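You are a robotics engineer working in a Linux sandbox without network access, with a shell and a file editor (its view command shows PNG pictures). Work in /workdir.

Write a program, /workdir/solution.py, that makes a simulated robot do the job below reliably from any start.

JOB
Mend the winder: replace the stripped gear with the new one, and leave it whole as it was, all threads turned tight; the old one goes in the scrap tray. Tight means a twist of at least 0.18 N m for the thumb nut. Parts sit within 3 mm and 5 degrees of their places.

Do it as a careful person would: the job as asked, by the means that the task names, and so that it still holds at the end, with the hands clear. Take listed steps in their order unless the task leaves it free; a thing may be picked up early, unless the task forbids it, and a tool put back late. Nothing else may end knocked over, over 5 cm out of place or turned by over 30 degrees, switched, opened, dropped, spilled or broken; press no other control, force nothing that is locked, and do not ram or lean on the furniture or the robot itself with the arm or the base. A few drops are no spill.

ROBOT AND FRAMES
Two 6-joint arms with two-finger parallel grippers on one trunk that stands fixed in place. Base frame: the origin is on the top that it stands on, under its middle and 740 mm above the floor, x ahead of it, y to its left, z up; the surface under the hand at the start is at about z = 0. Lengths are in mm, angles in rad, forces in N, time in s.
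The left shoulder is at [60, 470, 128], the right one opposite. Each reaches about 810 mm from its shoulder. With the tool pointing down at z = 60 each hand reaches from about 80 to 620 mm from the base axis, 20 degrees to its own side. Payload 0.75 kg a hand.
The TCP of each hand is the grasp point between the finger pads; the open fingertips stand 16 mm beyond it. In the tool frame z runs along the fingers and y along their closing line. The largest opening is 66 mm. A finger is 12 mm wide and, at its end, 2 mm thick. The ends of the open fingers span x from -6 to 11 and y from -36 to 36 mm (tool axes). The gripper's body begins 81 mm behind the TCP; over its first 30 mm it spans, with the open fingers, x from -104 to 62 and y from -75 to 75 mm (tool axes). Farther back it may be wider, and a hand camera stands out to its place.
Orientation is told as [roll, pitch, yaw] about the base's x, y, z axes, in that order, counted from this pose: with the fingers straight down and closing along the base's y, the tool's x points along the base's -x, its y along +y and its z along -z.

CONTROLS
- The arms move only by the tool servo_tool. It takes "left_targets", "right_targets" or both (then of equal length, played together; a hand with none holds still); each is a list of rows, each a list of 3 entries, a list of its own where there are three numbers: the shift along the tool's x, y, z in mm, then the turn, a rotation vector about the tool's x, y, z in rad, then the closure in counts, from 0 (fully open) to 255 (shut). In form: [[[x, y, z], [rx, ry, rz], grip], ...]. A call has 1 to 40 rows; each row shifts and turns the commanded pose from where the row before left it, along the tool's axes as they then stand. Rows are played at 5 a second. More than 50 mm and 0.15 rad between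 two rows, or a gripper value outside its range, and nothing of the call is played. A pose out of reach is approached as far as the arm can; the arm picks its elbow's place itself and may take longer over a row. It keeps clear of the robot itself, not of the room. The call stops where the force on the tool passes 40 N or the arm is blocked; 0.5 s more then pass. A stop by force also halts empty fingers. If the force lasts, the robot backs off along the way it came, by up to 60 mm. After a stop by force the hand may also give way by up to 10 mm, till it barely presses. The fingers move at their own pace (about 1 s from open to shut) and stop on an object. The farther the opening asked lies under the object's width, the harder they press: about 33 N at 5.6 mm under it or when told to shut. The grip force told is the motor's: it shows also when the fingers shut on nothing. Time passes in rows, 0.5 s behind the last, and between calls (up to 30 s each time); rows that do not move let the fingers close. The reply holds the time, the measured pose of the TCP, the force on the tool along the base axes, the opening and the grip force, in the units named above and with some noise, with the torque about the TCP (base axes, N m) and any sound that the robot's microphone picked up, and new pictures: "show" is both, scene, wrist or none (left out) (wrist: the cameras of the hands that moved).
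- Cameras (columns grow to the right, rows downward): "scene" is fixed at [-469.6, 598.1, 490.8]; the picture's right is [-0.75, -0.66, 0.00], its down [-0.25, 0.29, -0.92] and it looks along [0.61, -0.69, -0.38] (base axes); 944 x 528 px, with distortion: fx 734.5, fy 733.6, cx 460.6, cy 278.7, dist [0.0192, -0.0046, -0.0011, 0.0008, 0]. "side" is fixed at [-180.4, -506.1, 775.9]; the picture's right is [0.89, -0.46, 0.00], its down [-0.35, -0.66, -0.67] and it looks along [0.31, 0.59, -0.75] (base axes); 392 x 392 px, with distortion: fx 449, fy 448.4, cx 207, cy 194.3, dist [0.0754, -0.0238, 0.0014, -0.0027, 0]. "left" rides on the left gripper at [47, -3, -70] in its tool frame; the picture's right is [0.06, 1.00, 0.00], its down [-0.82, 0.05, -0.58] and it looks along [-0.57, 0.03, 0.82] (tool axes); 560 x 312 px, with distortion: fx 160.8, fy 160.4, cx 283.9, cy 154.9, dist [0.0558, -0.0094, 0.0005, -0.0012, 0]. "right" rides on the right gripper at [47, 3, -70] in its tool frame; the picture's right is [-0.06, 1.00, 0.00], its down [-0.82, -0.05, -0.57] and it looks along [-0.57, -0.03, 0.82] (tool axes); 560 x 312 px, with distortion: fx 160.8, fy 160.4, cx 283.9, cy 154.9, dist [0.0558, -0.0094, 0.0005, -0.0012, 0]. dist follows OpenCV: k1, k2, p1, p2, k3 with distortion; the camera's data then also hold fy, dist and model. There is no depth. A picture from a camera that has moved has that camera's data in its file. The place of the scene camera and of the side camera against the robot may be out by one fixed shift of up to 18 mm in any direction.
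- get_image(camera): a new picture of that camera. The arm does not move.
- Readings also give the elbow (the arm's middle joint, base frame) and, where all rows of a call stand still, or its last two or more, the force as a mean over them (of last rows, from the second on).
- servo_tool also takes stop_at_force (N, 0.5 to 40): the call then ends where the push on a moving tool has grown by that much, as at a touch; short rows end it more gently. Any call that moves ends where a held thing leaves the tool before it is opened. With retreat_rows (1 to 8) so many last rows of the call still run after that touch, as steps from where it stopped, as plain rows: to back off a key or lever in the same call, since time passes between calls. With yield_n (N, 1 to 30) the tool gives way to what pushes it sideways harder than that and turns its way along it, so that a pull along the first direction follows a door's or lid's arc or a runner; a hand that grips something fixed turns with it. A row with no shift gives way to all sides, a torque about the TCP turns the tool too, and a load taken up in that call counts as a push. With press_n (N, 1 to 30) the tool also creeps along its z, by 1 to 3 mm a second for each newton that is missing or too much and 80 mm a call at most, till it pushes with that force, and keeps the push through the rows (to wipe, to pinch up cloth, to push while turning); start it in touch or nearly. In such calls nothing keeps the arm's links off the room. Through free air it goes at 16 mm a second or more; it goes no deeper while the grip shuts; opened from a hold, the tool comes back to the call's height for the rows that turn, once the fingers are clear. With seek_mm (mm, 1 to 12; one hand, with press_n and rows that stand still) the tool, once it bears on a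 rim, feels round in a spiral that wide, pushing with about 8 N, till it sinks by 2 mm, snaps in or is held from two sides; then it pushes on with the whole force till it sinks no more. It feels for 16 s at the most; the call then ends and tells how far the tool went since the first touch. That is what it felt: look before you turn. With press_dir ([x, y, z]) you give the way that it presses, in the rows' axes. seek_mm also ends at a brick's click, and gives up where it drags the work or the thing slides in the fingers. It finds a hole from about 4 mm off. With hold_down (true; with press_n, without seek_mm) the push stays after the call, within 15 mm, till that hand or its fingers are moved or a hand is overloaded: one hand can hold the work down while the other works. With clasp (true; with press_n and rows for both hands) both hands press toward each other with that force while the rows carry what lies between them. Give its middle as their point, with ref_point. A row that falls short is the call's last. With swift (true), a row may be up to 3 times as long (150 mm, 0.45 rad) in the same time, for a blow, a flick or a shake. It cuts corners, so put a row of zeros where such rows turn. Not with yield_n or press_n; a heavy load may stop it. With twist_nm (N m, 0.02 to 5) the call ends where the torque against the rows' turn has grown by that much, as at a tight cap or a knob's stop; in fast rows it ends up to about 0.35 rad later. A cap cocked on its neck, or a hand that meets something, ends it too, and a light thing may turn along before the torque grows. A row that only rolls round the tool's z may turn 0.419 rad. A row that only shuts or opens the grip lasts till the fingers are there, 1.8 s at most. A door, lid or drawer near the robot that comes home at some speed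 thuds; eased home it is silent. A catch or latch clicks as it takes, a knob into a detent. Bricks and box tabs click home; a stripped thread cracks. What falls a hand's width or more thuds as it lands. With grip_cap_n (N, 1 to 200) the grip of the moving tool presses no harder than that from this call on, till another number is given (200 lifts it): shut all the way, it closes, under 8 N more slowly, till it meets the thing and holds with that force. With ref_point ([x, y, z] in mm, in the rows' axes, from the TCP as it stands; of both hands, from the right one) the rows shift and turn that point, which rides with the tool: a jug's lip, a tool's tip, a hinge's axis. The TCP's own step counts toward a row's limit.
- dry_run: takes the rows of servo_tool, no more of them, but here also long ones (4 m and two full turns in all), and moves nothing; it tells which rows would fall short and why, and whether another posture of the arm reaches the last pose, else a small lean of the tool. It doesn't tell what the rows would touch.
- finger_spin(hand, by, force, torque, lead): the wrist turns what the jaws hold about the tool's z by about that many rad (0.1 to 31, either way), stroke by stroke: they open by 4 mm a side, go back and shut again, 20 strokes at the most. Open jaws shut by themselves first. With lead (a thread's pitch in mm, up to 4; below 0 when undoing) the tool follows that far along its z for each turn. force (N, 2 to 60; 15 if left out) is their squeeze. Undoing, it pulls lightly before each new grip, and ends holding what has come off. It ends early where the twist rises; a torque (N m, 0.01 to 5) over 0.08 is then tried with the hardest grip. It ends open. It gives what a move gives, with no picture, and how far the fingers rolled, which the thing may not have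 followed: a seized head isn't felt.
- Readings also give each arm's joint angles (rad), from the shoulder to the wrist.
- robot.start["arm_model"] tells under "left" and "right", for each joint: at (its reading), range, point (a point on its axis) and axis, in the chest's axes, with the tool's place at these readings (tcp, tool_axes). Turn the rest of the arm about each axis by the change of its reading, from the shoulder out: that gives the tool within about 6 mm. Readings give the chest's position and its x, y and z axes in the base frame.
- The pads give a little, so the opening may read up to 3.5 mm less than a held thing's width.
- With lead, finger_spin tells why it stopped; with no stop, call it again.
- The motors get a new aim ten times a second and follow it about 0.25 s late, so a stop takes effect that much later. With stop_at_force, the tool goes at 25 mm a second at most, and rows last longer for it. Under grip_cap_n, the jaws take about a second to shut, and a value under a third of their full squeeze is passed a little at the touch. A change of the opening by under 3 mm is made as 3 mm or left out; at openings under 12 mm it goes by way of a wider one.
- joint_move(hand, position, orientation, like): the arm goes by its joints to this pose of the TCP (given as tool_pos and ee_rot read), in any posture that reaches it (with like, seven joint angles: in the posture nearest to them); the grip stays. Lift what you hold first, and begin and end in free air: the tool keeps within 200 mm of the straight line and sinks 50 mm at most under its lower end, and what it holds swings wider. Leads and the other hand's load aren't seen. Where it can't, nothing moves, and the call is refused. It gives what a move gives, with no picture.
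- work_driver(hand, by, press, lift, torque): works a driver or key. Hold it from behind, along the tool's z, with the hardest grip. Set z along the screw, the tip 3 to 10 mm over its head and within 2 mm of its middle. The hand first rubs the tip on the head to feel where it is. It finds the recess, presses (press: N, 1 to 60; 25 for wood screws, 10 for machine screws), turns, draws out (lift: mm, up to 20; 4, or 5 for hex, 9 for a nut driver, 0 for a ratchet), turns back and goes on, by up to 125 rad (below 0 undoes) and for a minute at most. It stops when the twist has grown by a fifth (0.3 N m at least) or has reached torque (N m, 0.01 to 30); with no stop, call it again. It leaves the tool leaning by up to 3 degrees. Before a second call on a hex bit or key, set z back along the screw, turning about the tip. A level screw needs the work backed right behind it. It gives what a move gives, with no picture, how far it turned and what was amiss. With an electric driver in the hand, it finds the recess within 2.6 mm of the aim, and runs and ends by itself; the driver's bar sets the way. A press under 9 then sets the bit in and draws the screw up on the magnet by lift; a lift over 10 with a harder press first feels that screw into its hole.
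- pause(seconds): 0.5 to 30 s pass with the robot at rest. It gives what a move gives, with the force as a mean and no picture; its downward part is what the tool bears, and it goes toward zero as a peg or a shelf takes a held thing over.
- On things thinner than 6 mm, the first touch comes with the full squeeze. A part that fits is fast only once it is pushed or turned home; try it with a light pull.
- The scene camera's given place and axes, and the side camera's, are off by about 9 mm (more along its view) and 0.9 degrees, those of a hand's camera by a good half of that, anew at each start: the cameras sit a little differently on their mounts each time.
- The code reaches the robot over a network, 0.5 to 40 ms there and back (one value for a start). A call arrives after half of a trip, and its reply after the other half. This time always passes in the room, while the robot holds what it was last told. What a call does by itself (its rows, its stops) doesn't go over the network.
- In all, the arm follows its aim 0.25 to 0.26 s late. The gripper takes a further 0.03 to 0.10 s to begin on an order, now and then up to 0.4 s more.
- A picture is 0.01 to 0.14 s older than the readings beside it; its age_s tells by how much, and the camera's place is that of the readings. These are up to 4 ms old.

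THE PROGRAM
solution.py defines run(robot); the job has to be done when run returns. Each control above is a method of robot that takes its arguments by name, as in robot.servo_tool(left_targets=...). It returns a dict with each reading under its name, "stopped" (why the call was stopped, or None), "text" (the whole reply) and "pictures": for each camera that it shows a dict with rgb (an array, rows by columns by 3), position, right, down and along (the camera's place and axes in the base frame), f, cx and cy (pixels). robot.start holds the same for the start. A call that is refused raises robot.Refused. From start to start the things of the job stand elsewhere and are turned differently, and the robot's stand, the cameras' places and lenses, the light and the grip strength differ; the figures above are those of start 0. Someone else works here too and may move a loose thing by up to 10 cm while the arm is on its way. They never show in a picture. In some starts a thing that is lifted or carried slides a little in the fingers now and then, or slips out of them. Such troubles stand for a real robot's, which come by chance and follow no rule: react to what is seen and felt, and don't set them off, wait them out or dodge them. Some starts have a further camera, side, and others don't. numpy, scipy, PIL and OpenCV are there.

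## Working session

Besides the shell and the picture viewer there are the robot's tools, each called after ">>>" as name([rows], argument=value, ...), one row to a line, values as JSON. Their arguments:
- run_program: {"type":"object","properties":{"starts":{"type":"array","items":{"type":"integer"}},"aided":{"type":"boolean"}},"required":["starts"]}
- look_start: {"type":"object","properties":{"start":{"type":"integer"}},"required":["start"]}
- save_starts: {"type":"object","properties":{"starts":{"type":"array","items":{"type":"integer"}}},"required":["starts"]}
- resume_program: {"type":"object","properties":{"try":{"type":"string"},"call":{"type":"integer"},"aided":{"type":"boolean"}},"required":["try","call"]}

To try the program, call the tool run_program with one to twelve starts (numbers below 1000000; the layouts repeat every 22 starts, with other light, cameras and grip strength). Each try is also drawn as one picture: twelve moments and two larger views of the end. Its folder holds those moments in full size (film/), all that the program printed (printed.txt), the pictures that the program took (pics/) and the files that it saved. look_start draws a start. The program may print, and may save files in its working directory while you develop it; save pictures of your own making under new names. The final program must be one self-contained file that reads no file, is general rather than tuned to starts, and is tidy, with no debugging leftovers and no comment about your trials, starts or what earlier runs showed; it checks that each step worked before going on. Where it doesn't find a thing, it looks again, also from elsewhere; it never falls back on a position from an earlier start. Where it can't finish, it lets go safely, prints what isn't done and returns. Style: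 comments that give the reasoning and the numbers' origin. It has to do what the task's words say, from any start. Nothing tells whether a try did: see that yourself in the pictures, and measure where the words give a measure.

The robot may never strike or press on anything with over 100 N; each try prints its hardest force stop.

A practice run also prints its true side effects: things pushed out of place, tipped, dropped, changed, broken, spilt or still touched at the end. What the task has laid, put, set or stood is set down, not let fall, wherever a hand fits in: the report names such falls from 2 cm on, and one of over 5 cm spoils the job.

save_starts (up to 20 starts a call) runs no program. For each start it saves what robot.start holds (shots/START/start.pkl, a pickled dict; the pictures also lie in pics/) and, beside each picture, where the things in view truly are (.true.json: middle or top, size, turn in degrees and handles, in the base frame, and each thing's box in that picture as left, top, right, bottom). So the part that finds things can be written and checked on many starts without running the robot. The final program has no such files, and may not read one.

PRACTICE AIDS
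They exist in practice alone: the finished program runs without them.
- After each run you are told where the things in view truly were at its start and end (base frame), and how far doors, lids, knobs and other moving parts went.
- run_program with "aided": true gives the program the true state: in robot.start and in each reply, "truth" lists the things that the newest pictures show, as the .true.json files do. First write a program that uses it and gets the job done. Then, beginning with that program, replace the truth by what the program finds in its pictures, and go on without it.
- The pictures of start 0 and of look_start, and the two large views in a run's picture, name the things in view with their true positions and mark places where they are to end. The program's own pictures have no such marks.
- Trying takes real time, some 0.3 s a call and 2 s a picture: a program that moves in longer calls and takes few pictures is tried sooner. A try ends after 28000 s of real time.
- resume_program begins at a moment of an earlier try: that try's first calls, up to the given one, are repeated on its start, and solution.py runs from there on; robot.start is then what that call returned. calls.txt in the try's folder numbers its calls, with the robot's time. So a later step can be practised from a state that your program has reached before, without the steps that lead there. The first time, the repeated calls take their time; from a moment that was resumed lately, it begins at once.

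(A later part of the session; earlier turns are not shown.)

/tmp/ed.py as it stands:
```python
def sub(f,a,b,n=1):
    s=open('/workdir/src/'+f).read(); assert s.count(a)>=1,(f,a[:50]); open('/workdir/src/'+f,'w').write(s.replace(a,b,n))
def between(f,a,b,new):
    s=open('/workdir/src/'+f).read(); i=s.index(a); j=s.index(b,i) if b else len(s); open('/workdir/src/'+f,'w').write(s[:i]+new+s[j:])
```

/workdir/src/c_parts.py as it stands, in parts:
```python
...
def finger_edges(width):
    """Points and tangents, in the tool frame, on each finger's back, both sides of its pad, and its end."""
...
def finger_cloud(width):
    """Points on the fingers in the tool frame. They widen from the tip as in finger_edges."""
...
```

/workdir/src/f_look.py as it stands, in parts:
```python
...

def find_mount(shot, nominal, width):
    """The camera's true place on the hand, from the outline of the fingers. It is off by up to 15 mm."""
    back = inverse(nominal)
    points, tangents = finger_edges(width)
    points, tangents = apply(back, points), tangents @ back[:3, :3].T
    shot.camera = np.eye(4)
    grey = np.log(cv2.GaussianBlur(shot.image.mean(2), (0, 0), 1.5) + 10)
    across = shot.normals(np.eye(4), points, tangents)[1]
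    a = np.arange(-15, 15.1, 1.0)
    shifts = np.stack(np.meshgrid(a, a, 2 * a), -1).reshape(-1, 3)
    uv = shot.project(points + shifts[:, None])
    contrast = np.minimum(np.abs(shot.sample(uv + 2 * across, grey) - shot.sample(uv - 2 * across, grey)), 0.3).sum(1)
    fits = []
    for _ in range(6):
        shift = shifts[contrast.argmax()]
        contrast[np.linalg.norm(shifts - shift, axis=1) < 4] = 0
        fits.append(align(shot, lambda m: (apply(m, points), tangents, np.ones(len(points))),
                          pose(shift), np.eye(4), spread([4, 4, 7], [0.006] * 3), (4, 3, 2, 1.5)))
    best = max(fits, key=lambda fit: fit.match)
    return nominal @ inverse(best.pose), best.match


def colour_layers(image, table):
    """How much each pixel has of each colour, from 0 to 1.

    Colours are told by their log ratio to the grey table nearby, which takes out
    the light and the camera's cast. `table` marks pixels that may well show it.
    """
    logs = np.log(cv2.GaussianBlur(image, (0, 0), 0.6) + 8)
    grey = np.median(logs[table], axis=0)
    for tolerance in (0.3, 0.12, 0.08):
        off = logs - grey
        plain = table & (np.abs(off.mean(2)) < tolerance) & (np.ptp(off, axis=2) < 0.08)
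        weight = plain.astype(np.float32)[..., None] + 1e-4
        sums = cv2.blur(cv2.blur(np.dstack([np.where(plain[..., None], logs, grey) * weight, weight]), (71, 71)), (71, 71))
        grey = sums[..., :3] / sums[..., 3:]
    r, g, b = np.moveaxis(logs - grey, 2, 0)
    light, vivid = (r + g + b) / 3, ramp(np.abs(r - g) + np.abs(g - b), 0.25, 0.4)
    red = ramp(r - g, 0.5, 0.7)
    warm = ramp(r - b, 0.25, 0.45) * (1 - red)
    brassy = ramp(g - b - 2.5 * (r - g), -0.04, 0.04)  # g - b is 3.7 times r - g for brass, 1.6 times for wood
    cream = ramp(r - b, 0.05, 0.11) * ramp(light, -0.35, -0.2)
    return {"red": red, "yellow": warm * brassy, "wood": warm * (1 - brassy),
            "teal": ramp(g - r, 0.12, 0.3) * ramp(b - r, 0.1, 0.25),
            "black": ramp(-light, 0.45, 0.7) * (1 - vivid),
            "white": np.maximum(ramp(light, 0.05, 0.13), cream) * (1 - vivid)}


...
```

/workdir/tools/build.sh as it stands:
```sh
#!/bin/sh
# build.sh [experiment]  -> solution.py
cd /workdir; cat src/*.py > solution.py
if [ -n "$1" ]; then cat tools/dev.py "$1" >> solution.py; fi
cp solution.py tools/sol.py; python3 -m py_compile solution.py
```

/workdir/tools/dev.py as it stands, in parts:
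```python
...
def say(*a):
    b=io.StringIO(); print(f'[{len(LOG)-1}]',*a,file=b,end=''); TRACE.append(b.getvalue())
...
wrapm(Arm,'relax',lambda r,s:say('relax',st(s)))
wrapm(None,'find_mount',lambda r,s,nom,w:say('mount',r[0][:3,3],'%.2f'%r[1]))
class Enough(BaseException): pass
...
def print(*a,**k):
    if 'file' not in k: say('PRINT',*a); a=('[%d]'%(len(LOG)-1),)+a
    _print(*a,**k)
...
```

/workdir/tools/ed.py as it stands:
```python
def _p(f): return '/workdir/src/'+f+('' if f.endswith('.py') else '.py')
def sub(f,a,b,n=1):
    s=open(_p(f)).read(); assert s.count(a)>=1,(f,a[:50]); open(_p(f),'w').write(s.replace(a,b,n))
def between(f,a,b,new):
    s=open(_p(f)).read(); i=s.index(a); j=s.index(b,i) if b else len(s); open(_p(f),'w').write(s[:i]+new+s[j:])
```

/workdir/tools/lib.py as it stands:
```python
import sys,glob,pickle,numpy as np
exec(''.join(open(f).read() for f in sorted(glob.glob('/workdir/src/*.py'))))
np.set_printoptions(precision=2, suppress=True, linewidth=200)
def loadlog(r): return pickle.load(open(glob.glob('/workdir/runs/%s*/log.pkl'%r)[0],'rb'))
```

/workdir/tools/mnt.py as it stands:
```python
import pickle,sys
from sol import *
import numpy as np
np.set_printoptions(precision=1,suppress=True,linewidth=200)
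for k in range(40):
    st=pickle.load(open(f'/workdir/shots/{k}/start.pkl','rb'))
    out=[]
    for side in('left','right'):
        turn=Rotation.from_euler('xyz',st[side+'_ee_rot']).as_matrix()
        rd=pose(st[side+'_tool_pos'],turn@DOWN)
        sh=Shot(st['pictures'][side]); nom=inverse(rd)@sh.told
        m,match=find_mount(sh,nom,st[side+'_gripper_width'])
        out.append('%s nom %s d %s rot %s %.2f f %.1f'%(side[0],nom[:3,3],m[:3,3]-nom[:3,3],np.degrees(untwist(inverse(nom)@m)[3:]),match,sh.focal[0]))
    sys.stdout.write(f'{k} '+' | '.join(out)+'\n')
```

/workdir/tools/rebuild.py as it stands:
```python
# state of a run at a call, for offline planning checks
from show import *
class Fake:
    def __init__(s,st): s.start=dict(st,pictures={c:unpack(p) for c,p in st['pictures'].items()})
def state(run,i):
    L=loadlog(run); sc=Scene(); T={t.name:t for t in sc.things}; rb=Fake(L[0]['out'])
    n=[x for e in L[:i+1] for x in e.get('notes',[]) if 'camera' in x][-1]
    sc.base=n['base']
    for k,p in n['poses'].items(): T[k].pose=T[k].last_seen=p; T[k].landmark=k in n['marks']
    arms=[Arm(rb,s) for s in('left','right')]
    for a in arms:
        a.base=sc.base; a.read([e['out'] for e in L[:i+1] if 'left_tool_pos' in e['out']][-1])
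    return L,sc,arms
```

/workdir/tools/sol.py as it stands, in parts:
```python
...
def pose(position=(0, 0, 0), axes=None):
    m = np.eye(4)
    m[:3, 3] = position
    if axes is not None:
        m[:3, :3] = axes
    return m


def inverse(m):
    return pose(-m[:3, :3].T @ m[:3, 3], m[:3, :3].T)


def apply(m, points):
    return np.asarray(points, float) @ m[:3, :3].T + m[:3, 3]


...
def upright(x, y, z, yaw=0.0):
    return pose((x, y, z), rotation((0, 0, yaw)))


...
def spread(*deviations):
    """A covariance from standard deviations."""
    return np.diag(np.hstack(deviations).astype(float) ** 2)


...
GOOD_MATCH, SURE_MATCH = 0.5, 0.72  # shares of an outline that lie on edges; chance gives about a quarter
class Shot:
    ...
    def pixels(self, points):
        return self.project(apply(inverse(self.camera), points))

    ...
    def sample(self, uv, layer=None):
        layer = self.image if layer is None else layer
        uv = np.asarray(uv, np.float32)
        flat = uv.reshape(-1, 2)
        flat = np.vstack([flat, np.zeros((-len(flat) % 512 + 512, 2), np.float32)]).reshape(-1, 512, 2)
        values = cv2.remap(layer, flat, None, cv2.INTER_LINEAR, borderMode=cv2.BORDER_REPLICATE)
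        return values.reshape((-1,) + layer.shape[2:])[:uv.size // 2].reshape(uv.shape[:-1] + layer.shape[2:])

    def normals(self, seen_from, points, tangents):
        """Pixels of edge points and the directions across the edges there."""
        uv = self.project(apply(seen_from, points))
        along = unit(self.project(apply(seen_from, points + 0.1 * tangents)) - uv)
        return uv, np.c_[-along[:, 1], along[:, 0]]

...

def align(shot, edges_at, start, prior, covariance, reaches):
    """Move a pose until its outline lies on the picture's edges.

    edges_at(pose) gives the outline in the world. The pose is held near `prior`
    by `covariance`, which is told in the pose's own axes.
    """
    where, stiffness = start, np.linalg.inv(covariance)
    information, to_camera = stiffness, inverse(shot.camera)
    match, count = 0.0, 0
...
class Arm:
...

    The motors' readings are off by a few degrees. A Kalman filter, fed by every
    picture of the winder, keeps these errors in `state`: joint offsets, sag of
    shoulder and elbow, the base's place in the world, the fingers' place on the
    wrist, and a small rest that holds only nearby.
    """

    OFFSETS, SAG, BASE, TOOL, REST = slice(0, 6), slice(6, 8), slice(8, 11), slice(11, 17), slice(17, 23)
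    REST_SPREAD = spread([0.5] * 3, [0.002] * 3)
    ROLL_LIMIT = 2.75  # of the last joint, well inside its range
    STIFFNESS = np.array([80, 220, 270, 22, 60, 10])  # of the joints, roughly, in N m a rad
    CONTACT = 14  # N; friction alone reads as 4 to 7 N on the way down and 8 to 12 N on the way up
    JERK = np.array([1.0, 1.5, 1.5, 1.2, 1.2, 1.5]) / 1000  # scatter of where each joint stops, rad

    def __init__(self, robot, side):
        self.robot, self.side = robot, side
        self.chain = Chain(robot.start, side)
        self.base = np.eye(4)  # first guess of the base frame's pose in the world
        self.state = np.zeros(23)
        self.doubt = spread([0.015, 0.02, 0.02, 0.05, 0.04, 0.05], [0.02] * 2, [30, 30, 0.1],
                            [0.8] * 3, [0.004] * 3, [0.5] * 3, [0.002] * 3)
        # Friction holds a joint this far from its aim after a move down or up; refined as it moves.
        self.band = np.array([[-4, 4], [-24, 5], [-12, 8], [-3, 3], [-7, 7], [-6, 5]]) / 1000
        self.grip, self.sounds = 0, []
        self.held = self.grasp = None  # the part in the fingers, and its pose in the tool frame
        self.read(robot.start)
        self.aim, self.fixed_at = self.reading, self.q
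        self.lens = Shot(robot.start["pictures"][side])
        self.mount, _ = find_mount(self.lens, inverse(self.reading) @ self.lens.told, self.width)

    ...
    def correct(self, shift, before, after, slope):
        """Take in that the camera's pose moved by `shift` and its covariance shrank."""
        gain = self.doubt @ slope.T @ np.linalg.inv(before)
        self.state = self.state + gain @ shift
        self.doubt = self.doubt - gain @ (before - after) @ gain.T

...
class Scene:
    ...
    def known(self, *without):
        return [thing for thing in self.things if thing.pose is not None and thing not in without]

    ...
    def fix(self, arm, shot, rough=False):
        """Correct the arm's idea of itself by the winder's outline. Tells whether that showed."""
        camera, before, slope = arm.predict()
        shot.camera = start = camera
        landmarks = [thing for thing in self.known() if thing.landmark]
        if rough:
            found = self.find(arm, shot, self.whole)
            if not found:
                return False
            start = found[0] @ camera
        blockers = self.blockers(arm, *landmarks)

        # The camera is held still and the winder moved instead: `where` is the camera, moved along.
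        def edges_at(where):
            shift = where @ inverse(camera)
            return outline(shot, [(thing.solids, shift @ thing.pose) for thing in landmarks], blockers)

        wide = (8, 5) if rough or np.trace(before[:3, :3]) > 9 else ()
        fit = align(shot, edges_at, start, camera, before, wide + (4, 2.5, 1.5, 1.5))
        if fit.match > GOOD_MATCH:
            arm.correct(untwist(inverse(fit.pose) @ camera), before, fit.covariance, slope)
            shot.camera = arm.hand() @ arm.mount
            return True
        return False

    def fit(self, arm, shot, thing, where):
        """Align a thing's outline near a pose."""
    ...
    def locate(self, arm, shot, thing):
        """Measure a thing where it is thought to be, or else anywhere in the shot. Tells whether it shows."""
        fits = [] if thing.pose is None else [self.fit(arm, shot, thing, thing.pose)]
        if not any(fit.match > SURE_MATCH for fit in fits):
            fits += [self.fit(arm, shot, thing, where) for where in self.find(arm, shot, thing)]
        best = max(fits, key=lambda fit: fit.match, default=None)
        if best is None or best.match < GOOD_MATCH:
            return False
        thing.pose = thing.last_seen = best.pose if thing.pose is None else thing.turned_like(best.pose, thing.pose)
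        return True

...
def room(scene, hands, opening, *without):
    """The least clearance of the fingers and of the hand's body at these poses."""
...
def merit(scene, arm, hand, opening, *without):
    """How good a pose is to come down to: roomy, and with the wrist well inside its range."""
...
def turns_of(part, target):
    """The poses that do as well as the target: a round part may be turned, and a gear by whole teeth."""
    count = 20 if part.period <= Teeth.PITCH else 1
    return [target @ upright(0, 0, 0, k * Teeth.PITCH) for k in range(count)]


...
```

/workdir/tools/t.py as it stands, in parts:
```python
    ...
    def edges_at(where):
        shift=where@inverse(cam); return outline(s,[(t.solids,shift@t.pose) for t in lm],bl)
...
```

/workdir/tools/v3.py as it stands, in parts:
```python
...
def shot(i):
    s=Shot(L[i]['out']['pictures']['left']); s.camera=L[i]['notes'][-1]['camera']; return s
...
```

```bash
cd /workdir; cat runs/02[01]_start{0,1,2,5,6,7,8,9,11,12,14,16}/trace.txt 2>/dev/null | grep -E "\] fix" | awk '{print $5}' | python3 -c "
import sys,numpy as np
a=np.array([[float(x) for x in l.strip().split('/')] for l in sys.stdin if '/' in l])
for lo,hi in((0,20),(20,40),(40,70),(70,100),(100,150),(150,300),(300,2000)):
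    m=a[(a[:,1]>=lo)&(a[:,1]<hi),0]
    print(lo,hi,len(m),np.histogram(m,[0,.3,.4,.5,.6,.72,.8,1.01])[0])
"; grep -E "\] fix . False 0\.[1-9]" runs/02[01]_start{0,1,2,5,6,7,8,9,11,12,14,16}/trace.txt 2>/dev/null | cut -c1-150 | head -30;  grep -E "\] fix . True 0\.[56]./[0-9]{3}" runs/02[01]_start{0,1,2,5,6,7,8,9,11,12,14,16}/trace.txt 2>/dev/null | cut -c1-150 | head -50
```

```text
0 20 48 [48  0  0  0  0  0  0]
20 40 62 [ 2  1  0  5  3  4 47]
40 70 73 [ 0  0  3  3 11  8 48]
70 100 72 [ 0  0  0  2 12 17 41]
100 150 115 [ 0  0  0  1  4 12 98]
150 300 409 [  0   0   1   0  15 106 287]
300 2000 281 [  0   1   0   1   7  46 226]
runs/020_start0/trace.txt:[26] fix l False 0.45/190 hand [ -4.2 178.4  87.5] yaw -0.00 moved [0.1 0.1 0.2] 0.0deg
runs/020_start0/trace.txt:[95] fix l False 0.23/31 hand [-66.1 157.4  39. ] yaw -0.13 moved [-0.1  0.   0.2] 0.1deg
runs/021_start1/trace.txt:[11] fix r False 0.35/456 hand [-53.5 -86.6 200. ] yaw -1.11 moved [ 0.1 -0.   0.1] 0.1deg
runs/021_start8/trace.txt:[19] fix r False 0.44/66 hand [-125.2 -140.    43.4] yaw 0.01 moved [ 0. -0.  0.] 0.0deg
runs/021_start9/trace.txt:[138] fix l False 0.49/53 hand [ -0.5 292.3  93.8] yaw -0.03 moved [ 0.   0.1 -0.1] 0.0deg
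runs/021_start11/trace.txt:[13] fix r False 0.29/36 hand [ -35.2 -234.    47.3] yaw -0.06 moved [-0. -0. -0.] 0.0deg
runs/021_start11/trace.txt:[17] fix r False 0.32/30 hand [ -33.3 -233.3   42.5] yaw -0.05 moved [ 0. -0. -0.] 0.0deg
runs/021_start16/trace.txt:[277] fix l False 0.48/53 hand [113.7  61.4  41.4] yaw -1.33 moved [ 0. -0. -0.] 0.0deg
runs/021_start2/trace.txt:[11] fix r True 0.51/694 hand [-37.2 -78.8 197.1] yaw 0.80 moved [ 1.5 -1.3 -1.9] 0.3deg
runs/021_start2/trace.txt:[237] fix l True 0.68/238 hand [ 0.   0.8 84.1] yaw 1.69 moved [-0.1 -0.3 -0. ] 0.1deg
runs/020_start5/trace.txt:[92] fix l True 0.60/239 hand [ 0.2 -0.4 81. ] yaw 2.40 moved [-0.1  0.3  0. ] 0.1deg
runs/020_start5/trace.txt:[231] fix l True 0.64/239 hand [-0.5  0.2 85. ] yaw 1.57 moved [-0.2  0.   0. ] 0.1deg
runs/020_start5/trace.txt:[240] fix l True 0.61/259 hand [-0.1 -0.4 85. ] yaw 1.56 moved [-0.3 -0.   0. ] 0.0deg
runs/020_start5/trace.txt:[246] fix l True 0.65/236 hand [-0.4  0.6 81.9] yaw 1.57 moved [ 0.2  0.1 -0.2] 0.1deg
runs/020_start5/trace.txt:[261] fix l True 0.67/222 hand [-0.   0.3 79.2] yaw 1.56 moved [ 0.3 -0.  -0.1] 0.0deg
runs/021_start6/trace.txt:[45] fix l True 0.69/498 hand [ -0.3  -1.4 133.8] yaw 0.01 moved [-0.7 -0.2  0.5] 0.2deg
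runs/021_start6/trace.txt:[115] fix l True 0.67/198 hand [-0.8  1.1 46.7] yaw 1.31 moved [ 0.1 -0.1  0.4] 0.0deg
runs/021_start6/trace.txt:[119] fix l True 0.64/142 hand [  1.5   1.4 111.4] yaw 1.30 moved [ 0.2 -0.1  0.1] 0.0deg
runs/021_start6/trace.txt:[183] fix l True 0.69/217 hand [  2.5   5.1 103.8] yaw 1.31 moved [ 0.   0.4 -0.3] 0.0deg
runs/021_start6/trace.txt:[328] fix l True 0.66/404 hand [  2.1 -44.4 142.2] yaw 0.01 moved [ 0.2  0.1 -0. ] 0.1deg
runs/021_start6/trace.txt:[358] fix l True 0.69/457 hand [  4.7 -46.7 200.4] yaw 0.00 moved [-0.1 -0.1  0.2] 0.0deg
runs/021_start12/trace.txt:[88] fix l True 0.69/128 hand [-113.7 -132.7   71.5] yaw 0.09 moved [-0.2 -0.   0.1] 0.0deg
runs/021_start16/trace.txt:[40] fix l True 0.58/122 hand [115.9  76.   73.8] yaw -1.26 moved [-0.4  0.5 -0.2] 0.1deg
runs/021_start16/trace.txt:[44] fix l True 0.68/201 hand [-1.7  1.8 73.8] yaw 2.10 moved [-0.6 -0.6  0.2] 0.2deg
runs/021_start16/trace.txt:[95] fix l True 0.69/277 hand [ 1.6 -1.8 63.6] yaw -0.78 moved [-0.1 -0.1 -0.2] 0.0deg
runs/021_start16/trace.txt:[216] fix l True 0.64/232 hand [-0.5  0.8 85.1] yaw 1.26 moved [-0.   0.1 -0.1] 0.1deg
runs/021_start16/trace.txt:[260] fix l True 0.69/218 hand [ 0.3 -0.2 79.4] yaw 1.29 moved [-0.   0.1 -0. ] 0.0deg
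```

```bash
cd /workdir/tools; python3 - <<'E'
from ed import *
between('f_look','def find_mount','def colour_layers','''def find_mount(shot, nominal, width):
    """The camera's true place on the hand, from the outline of the fingers."""
    back = inverse(nominal)
    points, tangents = finger_edges(width)
    points, tangents = apply(back, points), tangents @ back[:3, :3].T
    shot.camera = np.eye(4)
    fits = [align(shot, lambda m: (apply(m, points), tangents, np.ones(len(points))),
                  shift, np.eye(4), spread([4, 4, 7], [0.006] * 3), (4, 3, 2, 1.5))
            for shift in likely_shifts(shot, points, tangents, (15, 15, 30), (1, 1, 2))]
    return nominal @ inverse(best_of(fits).pose)


''')
sub('d_vision','''def align(shot, edges_at''','''def best_of(fits):
    return max(fits, key=lambda fit: fit.match, default=None)


def likely_shifts(shot, points, tangents, bounds, steps):
    """Of a grid of shifts, the few that lay an outline best on the picture's edges, as poses."""
    logs = np.log(cv2.GaussianBlur(shot.image, (0, 0), 1.5) + 10)
    across = shot.normals(inverse(shot.camera), points, tangents)[1]
    shifts = np.stack(np.meshgrid(*[np.arange(-b, b + 0.1, s) for b, s in zip(bounds, steps)]), -1).reshape(-1, 3)
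    uv = shot.pixels(points + shifts[:, None])
    contrast = np.abs(shot.sample(uv + 2 * across, logs) - shot.sample(uv - 2 * across, logs)).max(2)
    merits = np.minimum(contrast, 0.3).sum(1)  # many edges count for more than a few strong ones
    for _ in range(6):
        shift = shifts[merits.argmax()]
        merits[np.linalg.norm((shifts - shift) / steps, axis=1) < 3] = 0
        yield pose(shift)


def align(shot, edges_at''')
sub('e_arm','self.mount, _ = find_mount','self.mount = find_mount')
sub('e_arm','''        self.doubt = spread([0.015, 0.02, 0.02, 0.05, 0.04, 0.05], [0.02] * 2, [30, 30, 0.1],
                            [0.8] * 3, [0.004] * 3, [0.5] * 3, [0.002] * 3)
''','''        self.doubt = self.FIRST_DOUBT
''')
sub('e_arm','''    REST_SPREAD =''','''    FIRST_DOUBT = spread([0.015, 0.02, 0.02, 0.05, 0.04, 0.05], [0.02] * 2, [30, 30, 0.1],
                         [0.8] * 3, [0.004] * 3, [0.5] * 3, [0.002] * 3)
    REST_SPREAD =''')
sub('g_scene','''        if fit.match > GOOD_MATCH:
            arm.correct(''','''        if fit.count > 100 and fit.match < SURE_MATCH:  # the arm may be farther off than it thinks
            more = 0.1 * arm.FIRST_DOUBT
            wider = before + slope @ more @ slope.T
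            points, tangents, _ = edges_at(start)
            again = best_of(align(shot, edges_at, shift @ start, camera, wider, (5, 4, 2.5, 1.5, 1.5))
                            for shift in likely_shifts(shot, points[::3], tangents[::3], (30, 30, 12), (2, 2, 4)))
            if again.match > max(fit.match + 0.1, GOOD_MATCH):
                fit, before, arm.doubt = again, wider, arm.doubt + more
        if fit.match > GOOD_MATCH:
            arm.correct(''')
sub('g_scene','best = max(fits, key=lambda fit: fit.match, default=None)','best = best_of(fits)')
sub('../tools/dev',"say('mount',r[0][:3,3],'%.2f'%r[1])","say('mount',r[:3,3])")
E
sed -i 's/m,match=find_mount(sh,nom,st\[side+._gripper_width.\])/m=find_mount(sh,nom,st[side+"_gripper_width"]); match=0/' mnt.py
cd /workdir; tools/build.sh; cd tools; python3 mnt.py | sed 's/nom \[[^]]*\]//g; s/ f 160.8//g; s/rot \[[^]]*\] 0.00//g' | paste - - ; time python3 replay.py 021_start4 45 left; python3 replay.py 021_start3 25 right;  python3 replay.py 021_start1 12
```

```text
0 l  d [ 2.9 -1.9 -2.2]  | r  d [11.1 -0.7 -6.3] 	1 l  d [-4.1  0.4 -0.3]  | r  d [ 11.9  -0.5 -11.6] 
2 l  d [-3.1  0.5  2.3]  | r  d [ 8.5 -2.9 -0.2] 	3 l  d [-7.2 -2.9  3.7]  | r  d [ 0.6  2.4 -1.1] 
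4 l  d [-7.1  1.   1.4]  | r  d [ 3.2  0.7 -0.7] 	5 l  d [ 6.6 -5.8 -0.8]  | r  d [-9.5 -0.1  2.2] 
6 l  d [ 6.2  0.2 -3.3]  | r  d [10.1 -1.7 -4.8] 	7 l  d [ 0.4  3.8 -0.5]  | r  d [-1.9 -2.8  4.1] 
8 l  d [ -2.8  -3.8 -10.8]  | r  d [-0.4 -0.7  3.7] 	9 l  d [ 0.7  2.1 -4. ]  | r  d [-1.6  1.7  0.8] 
10 l  d [ 2.9 -2.1 -1.9]  | r  d [2.3 1.6 5.3] 	11 l  d [  4.2  -9.3 -12. ]  | r  d [-2.  -0.4  0.5] 
12 l  d [ 5.8 -2.  -9. ]  | r  d [ 2.1  2.5 -3.1] 	13 l  d [-1.1 -0.1  0.8]  | r  d [-3.7  1.7  4.8] 
14 l  d [-0.8 -1.3  0. ]  | r  d [ 2.4 -1.8 -4.3] 	15 l  d [ 5.2  0.9 -7.7]  | r  d [ 3.2 -1.8  9.9] 
16 l  d [-1.6  4.4 10. ]  | r  d [-4.1 -1.1  0.2] 	17 l  d [-9.   3.1  8.1]  | r  d [ 1.4  1.3 -1. ] 
18 l  d [-10.5   3.2  10.2]  | r  d [-1.4 -0.1 -6.5] 	19 l  d [-1.3  0.9 -4.5]  | r  d [ 0.7  2.  -1. ] 
20 l  d [ 3.7 -3.3 -6.2]  | r  d [-3.8 -3.3  0.4] 	21 l  d [-5.2  3.3  9. ]  | r  d [ 6.3  5.9 -8.5] 
22 l  d [-7.6 -4.9  0.1]  | r  d [-0.1 -1.9  1.6] 	23 l  d [-2.1  2.1 -4. ]  | r  d [-5.4 -2.   1.9] 
24 l  d [1.2 5.2 5.5]  | r  d [ 1.8 -0.1 -5.7] 	25 l  d [ 0.5  7.1 -1.2]  | r  d [ 1.9  1.6 -3.5] 
26 l  d [5.1 3.6 3.2]  | r  d [-2.1 -7.   3.1] 	27 l  d [-0.1 -1.2  8.9]  | r  d [-0.5 -0.9  1.3] 
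28 l  d [ 6.1  2.1 -3.1]  | r  d [ 0.8  1.9 -3.6] 	29 l  d [ 4.8  2.8 -6.2]  | r  d [ 1.8  1.1 -6. ] 
30 l  d [-4.1  0.4  0.7]  | r  d [-2.3  2.5  1.3] 	31 l  d [-0.4  1.4 -8.5]  | r  d [-1.3  3.3  3.7] 
32 l  d [ 4.2 -6.8 -3. ]  | r  d [ 0.5  4.3 -1.4] 	33 l  d [-1.1  3.  -3.1]  | r  d [-8.   1.1  7.2] 
34 l  d [-5.9  5.9 -1.2]  | r  d [-1.5 -2.6  6.2] 	35 l  d [ 4.8 -3.5  2.6]  | r  d [-6.9 -2.8  7.4] 
36 l  d [ 0.6 -2.1  1.3]  | r  d [-1.7 -3.   6.9] 	37 l  d [-1.7  2.   5.5]  | r  d [-1.5 -1.2  9.2] 
38 l  d [-7.3 -1.2  6.2]  | r  d [ 2.6 -1.6 -6.4] 	39 l  d [ 4.   4.6 -4.3]  | r  d [ 5.4  8.1 -4.3] 
4 l True 0.77/801 hand [ -80.4 -108.9  317.1] moved [-14.1   8.    0.7] 3.2deg vs run [-0.   0.   0.1] age 0.105
5 l True 0.38/781 0.77/768 0.78/767 0.77/768 0.77/768 0.77/768 0.76/767 hand [-30.4  18.  248.6] moved [-11.2   5.8   0.2] 0.4deg vs run [-11.2   5.8   0.3] age 0.079
6 l True 0.85/702 hand [-21.8   5.9 198.2] moved [ 0.6  1.  -0.4] 0.1deg vs run [-10.3   7.   -0. ] age 0.085
7 l True 0.83/696 hand [-23.5  29.4 199.1] moved [-0.2 -0.1 -0.6] 0.1deg vs run [-12.    6.1  -0.5] age 0.104
34 l True 0.85/656 hand [ -2.3 -38.8 182.8] moved [ 2.8  1.3 -0.6] 0.2deg vs run [-5.8  8.4 -0.5] age 0.091
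35 l True 0.83/579 hand [ -3.4 -37.2 144.2] moved [ 0.1 -0.5  0.1] 0.1deg vs run [-5.9  7.8 -0.4] age 0.09
36 l True 0.83/573 hand [ -4.2 -35.1 127.9] moved [-0.  -0.2  0.4] 0.1deg vs run [-6.1  7.5  0. ] age 0.102
41 l True 0.89/412 hand [ -5.3 -41.7 154.2] moved [0.1 0.3 0. ] 0.0deg vs run [-5.5  7.8 -0.1] age 0.079
42 l True 0.95/51 hand [  18.  -179.7   86.7] moved [-0.3 -0.5 -0.2] 0.1deg vs run [ 8.4  9.8 -2.6] age 0.084
9 r True 0.85/752 hand [-57.4 -93.6 245.1] moved [-6.7 -8.5  1.2] 3.1deg vs run [  6.8  -0.6 -19.2] age 0.094
10 r True 0.82/592 hand [-24.1 -59.5 174.9] moved [-1.   1.5 -0.8] 0.3deg vs run [  3.5  -0.6 -18.8] age 0.09
11 r True 0.80/488 hand [-33.4 -56.1 180.7] moved [ 0.6 -0.2  0.6] 0.1deg vs run [  4.2  -4.8 -19.3] age 0.086
12 r False 0.00/0 hand [ -88.5 -285.    67.2] moved [-0.1 -0.1 -0.2] 0.0deg vs run [ 12.6 -12.6 -14.6] age 0.109
13 r False 0.00/0 hand [ -97.4 -271.8   70. ] moved [-0. -0. -0.] 0.0deg vs run [ 11.9 -12.8 -14.8] age 0.097
14 r False 0.00/0 hand [ -98.3 -273.9   33.3] moved [-0. -0. -0.] 0.0deg vs run [ 11.6 -14.5 -14.4] age 0.095
19 r False 0.00/0 hand [ -97.7 -269.7   79.3] moved [-0. -0. -0.] 0.0deg vs run [ 13.7 -11.7 -14. ] age 0.092
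20 r False 0.00/0 hand [ -96.9 -270.1   65.4] moved [-0. -0. -0.] 0.0deg vs run [ 13.5 -12.3 -14.2] age 0.096
21 r False 0.00/0 hand [ -98.4 -271.5   32.4] moved [-0. -0. -0.] 0.0deg vs run [ 13.1 -14.  -14.1] age 0.114
25 r False 0.00/0 hand [ -98.  -264.6   79.2] moved [-0. -0. -0.] 0.0deg vs run [ 13.6 -11.6 -14.2] age 0.115
4 l True 0.83/713 hand [-70.2  48.9 316.3] moved [-10.3  -4.2   0.6] 2.7deg vs run [ 0.  -0.   0.1] age 0.045
5 l True 0.78/787 hand [-19.5  14.2 244. ] moved [ 1.1  3.2 -0.8] 0.3deg vs run [ 0. -0.  0.] age 0.044
6 l True 0.82/660 hand [-11.   -0.9 198.5] moved [-0.3  0.2 -0.1] 0.3deg vs run [-0. -0.  0.] age 0.018
7 l True 0.87/625 hand [ -8.8  21.3 192.4] moved [-0.6 -0.4 -0.4] 0.0deg vs run [-0.  0.  0.] age 0.035
9 r True 0.86/772 hand [-49.2 -54.7 253.9] moved [-8.3 -8.8  3.1] 2.5deg vs run [-0.  0.  0.] age 0.014
10 r True 0.84/717 hand [-29.1 -36.6 197.9] moved [-1.7  2.  -0.1] 0.1deg vs run [-0.  0.  0.] age 0.046
11 r True 0.83/604 hand [-33.6 -33.  199.4] moved [ 0.   0.9 -0.2] 0.2deg vs run [0. 0. 0.] age 0.039
real	0m3.271s
user	0m3.072s
sys	0m0.452s
```

```bash
cd /workdir; grep -E "spot|PRINT|=====|grasp thumb" runs/021_start1/trace.txt runs/021_start7/trace.txt | cut -c1-220; cd tools; cat > t.py <<'E'
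from rebuild import *
import time
for run,i in(('021_start1',78),('021_start7',87)):
    L,sc,arms=state(run,i)
    n=[x for e in L[:i+1] for x in e.get('notes',[]) if 'camera' in x][-1]
    a=arms[0]; nut=sc.nut; g=n['grasp']; print(g,sc.base[:3,3],{t.name:t.pose[:3,3].round() for t in sc.known()})
    for p in((-100,-130),(-100,130),(0,-180),(-110,150),(0,190)):
        spot=upright(*p,0)
        hs=[t@inverse(g) for t in turns_of(nut,spot)[::2]]
        print(p,np.round([merit(sc,a,h,nut.opening,nut) for h in hs]),np.round(room(sc,[hs[0]],40,nut)), apply(hs[0],finger_cloud(40))[:,2].min())
E
python3 t.py
```

```text
runs/021_start1/trace.txt:[0] ===== finding the winder and the parts t=0
runs/021_start1/trace.txt:[11] ===== bringing the new gear within reach t=34
runs/021_start1/trace.txt:[11] ===== taking the yarn cone off t=34
runs/021_start1/trace.txt:[21] spot cover [-147.     1.5    0. ] yaw -0.0 tilt 0.0
runs/021_start1/trace.txt:[21] spot yarn cone [112.1 -62.    0. ] yaw -0.0 tilt 0.0
runs/021_start1/trace.txt:[28] ===== taking the crank off t=69
runs/021_start1/trace.txt:[34] spot cover [-147.     1.5    0. ] yaw -0.0 tilt 0.0
runs/021_start1/trace.txt:[34] spot crank [103.9  68.1   3.5] yaw -0.0 tilt 17.2
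runs/021_start1/trace.txt:[43] ===== taking the thumb nut off t=98
runs/021_start1/trace.txt:[78]   grasp thumb nut 0.93 in hand [ 0.4 -0.2 18. ] lean [-2.8  1.6] w 24.8 load [ 1.  -1.6 83.5] yaw -46.1 tilt 3.7 | TRUE [ 1. -2. 90.] yaw 39 tilt 1 z [84.0, 97.0]
runs/021_start1/trace.txt:[78] spot cover [-147.     1.5    0. ] yaw -0.0 tilt 0.0
runs/021_start1/trace.txt:[80]   grasp thumb nut 0.85 in hand [ 0.3 -0.2 18.1] lean [-3.   1.5] w 24.8 load [ 1.1 -2.  92.1] yaw -45.7 tilt 3.7 | TRUE [ 1. -2. 99.] yaw 39 tilt 1 z [93.0, 105.0]
runs/021_start1/trace.txt:[80] spot cover [-147.     1.5    0. ] yaw -0.0 tilt 0.0
runs/021_start1/trace.txt:[80] spot thumb nut [103.1   8.1   0. ] yaw -0.0 tilt 0.0
runs/021_start1/trace.txt:[81]   grasp thumb nut 1.00 in hand [ 0.2 -0.3 18. ] lean [-2.   1.4] w 24.8 load [102.8   8.   16.7] yaw 162.5 tilt 0.9 | TRUE [103.   8.  24.] yaw -112 tilt 4 z [17.0, 31.0]
runs/021_start1/trace.txt:[92] PRINT Stopped, as there is no free place for the thumb nut. Not done: taking the thumb nut off; taking the cover off; putting the stripped gear in the tray; fitting the new gear; fitting th
runs/021_start1/trace.txt:[92] cpu {'align': 2.1, 'find_mount': 0.2, '__init__': 0.2, 'sync': 0.0, 'choose_route': 2.0, 'move': 0.9, 'find': 1.9, 'fix': 3.1, 'align_thing': 0.7, 'fit': 0.6, 'locate': 1.4, 'choose_viewpoi
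runs/021_start7/trace.txt:[0] ===== finding the winder and the parts t=0
runs/021_start7/trace.txt:[13] ===== bringing the new gear within reach t=43
runs/021_start7/trace.txt:[13] ===== taking the yarn cone off t=43
runs/021_start7/trace.txt:[19] spot cover [-145.9   -6.3    0. ] yaw -0.0 tilt 0.0
runs/021_start7/trace.txt:[19] spot yarn cone [114.5 -53.9   0. ] yaw -0.0 tilt 0.0
runs/021_start7/trace.txt:[26] ===== taking the crank off t=73
runs/021_start7/trace.txt:[31] spot cover [-145.9   -6.3    0. ] yaw -0.0 tilt 0.0
runs/021_start7/trace.txt:[31] spot crank [113.5  56.1   3.5] yaw -0.0 tilt 17.2
runs/021_start7/trace.txt:[39] ===== taking the thumb nut off t=99
runs/021_start7/trace.txt:[87]   grasp thumb nut 0.94 in hand [-1.2  0.3 17.8] lean [-2.2 -1.9] w 24.8 load [ 1.1 -1.4 85.4] yaw -46.2 tilt 3.0 | TRUE [ 1. -1. 92.] yaw 23 tilt 0 z [86.0, 98.0]
runs/021_start7/trace.txt:[87] spot cover [-145.9   -6.3    0. ] yaw -0.0 tilt 0.0
runs/021_start7/trace.txt:[89]   grasp thumb nut 0.90 in hand [-1.2  0.3 17.8] lean [-2.5 -1.7] w 24.8 load [ 2.  -1.2 97.4] yaw -46.3 tilt 3.3 | TRUE [  2.  -1. 104.] yaw 22 tilt 1 z [97.0, 110.0]
runs/021_start7/trace.txt:[89] spot cover [-145.9   -6.3    0. ] yaw -0.0 tilt 0.0
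runs/021_start7/trace.txt:[89] PRINT While giving up: there is no free place for the thumb nut.
runs/021_start7/trace.txt:[95] PRINT Stopped, as there is no free place for the thumb nut. Not done: taking the thumb nut off; taking the cover off; putting the stripped gear in the tray; fitting the new gear; fitting th
runs/021_start7/trace.txt:[95] cpu {'align': 2.4, 'find_mount': 0.2, '__init__': 0.2, 'sync': 0.0, 'choose_route': 1.8, 'move': 1.0, 'find': 2.3, 'fix': 3.2, 'locate': 2.0, 'align_thing': 0.9, 'fit': 0.8, 'choose_viewpoi
[[-0.27  0.96  0.01  1.26]
 [ 0.96  0.27 -0.    0.06]
 [-0.    0.01 -1.   20.2 ]
 [ 0.    0.    0.    1.  ]] [-241.31  -47.01    0.  ] {'winder': array([0., 0., 0.]), 'scrap tray': array([ -4., 293.,   0.]), 'leaflet': array([132., 163.,  -0.]), 'stripped gear': array([ 0.,  0., 18.]), 'new gear': array([-100., -270.,    0.]), 'cover': array([ 0.,  0., 16.]), 'thumb nut': array([-0., -0., 62.]), 'crank': array([  6., 176.,   3.]), 'yarn cone': array([-121.,  -42.,    1.])}
(-100, -130) [19. 22. 18. 21. 20. 18. 15. 20. 20. 21.] [15. 15.] 4.078175945476357
(-100, 130) [ 21.  22.  22.  22.  21. -inf  21.  21.  21.  21.] [15. 58.] 4.078175945476357
(0, -180) [-inf -inf -inf -inf -inf -inf -inf -inf -inf -inf] [32. 22.] 4.078175945476357
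(-110, 150) [ 21.  22.  22.  22.  21. -inf  21.  21.  21.  21.] [22. 65.] 4.078175945476357
(0, 190) [-inf -inf -inf -inf -inf -inf -inf -inf -inf -inf] [-2. 50.] 4.078175945476357
[[ 0.91 -0.41 -0.01 -1.39]
 [-0.41 -0.91 -0.04  0.29]
 [ 0.    0.04 -1.   18.1 ]
 [ 0.    0.    0.    1.  ]] [-284.18 -197.59    0.  ] {'winder': array([0., 0., 0.]), 'scrap tray': array([ -3., 291.,  -1.]), 'leaflet': array([196.,   4.,  -2.]), 'stripped gear': array([ 0.,  0., 18.]), 'new gear': array([   9., -213.,    0.]), 'cover': array([ 0.,  0., 16.]), 'crank': array([113.,  55.,   3.]), 'yarn cone': array([114., -55.,  -0.])}
(-100, -130) [21. 21. 21. 21. 22. 22. 22. 22. 20. 19.] [19. 56.] 1.110323245347761
(-100, 130) [-inf  20.  21.  21.  22.  22.  14.  19.  20. -inf] [29. -2.] 1.110323245347761
(0, -180) [-inf -inf -inf -inf  10. -inf -inf -inf -inf -inf] [-2. -2.] 1.110323245347761
(-110, 150) [-inf   4.   7.   5.  12.   8. -inf -inf -inf -inf] [ 37. -25.] 1.110323245347761
(0, 190) [-inf  19.  20.  21.  21.  14.  20.  22.  21.  20.] [11. 43.] 1.110323245347761
```

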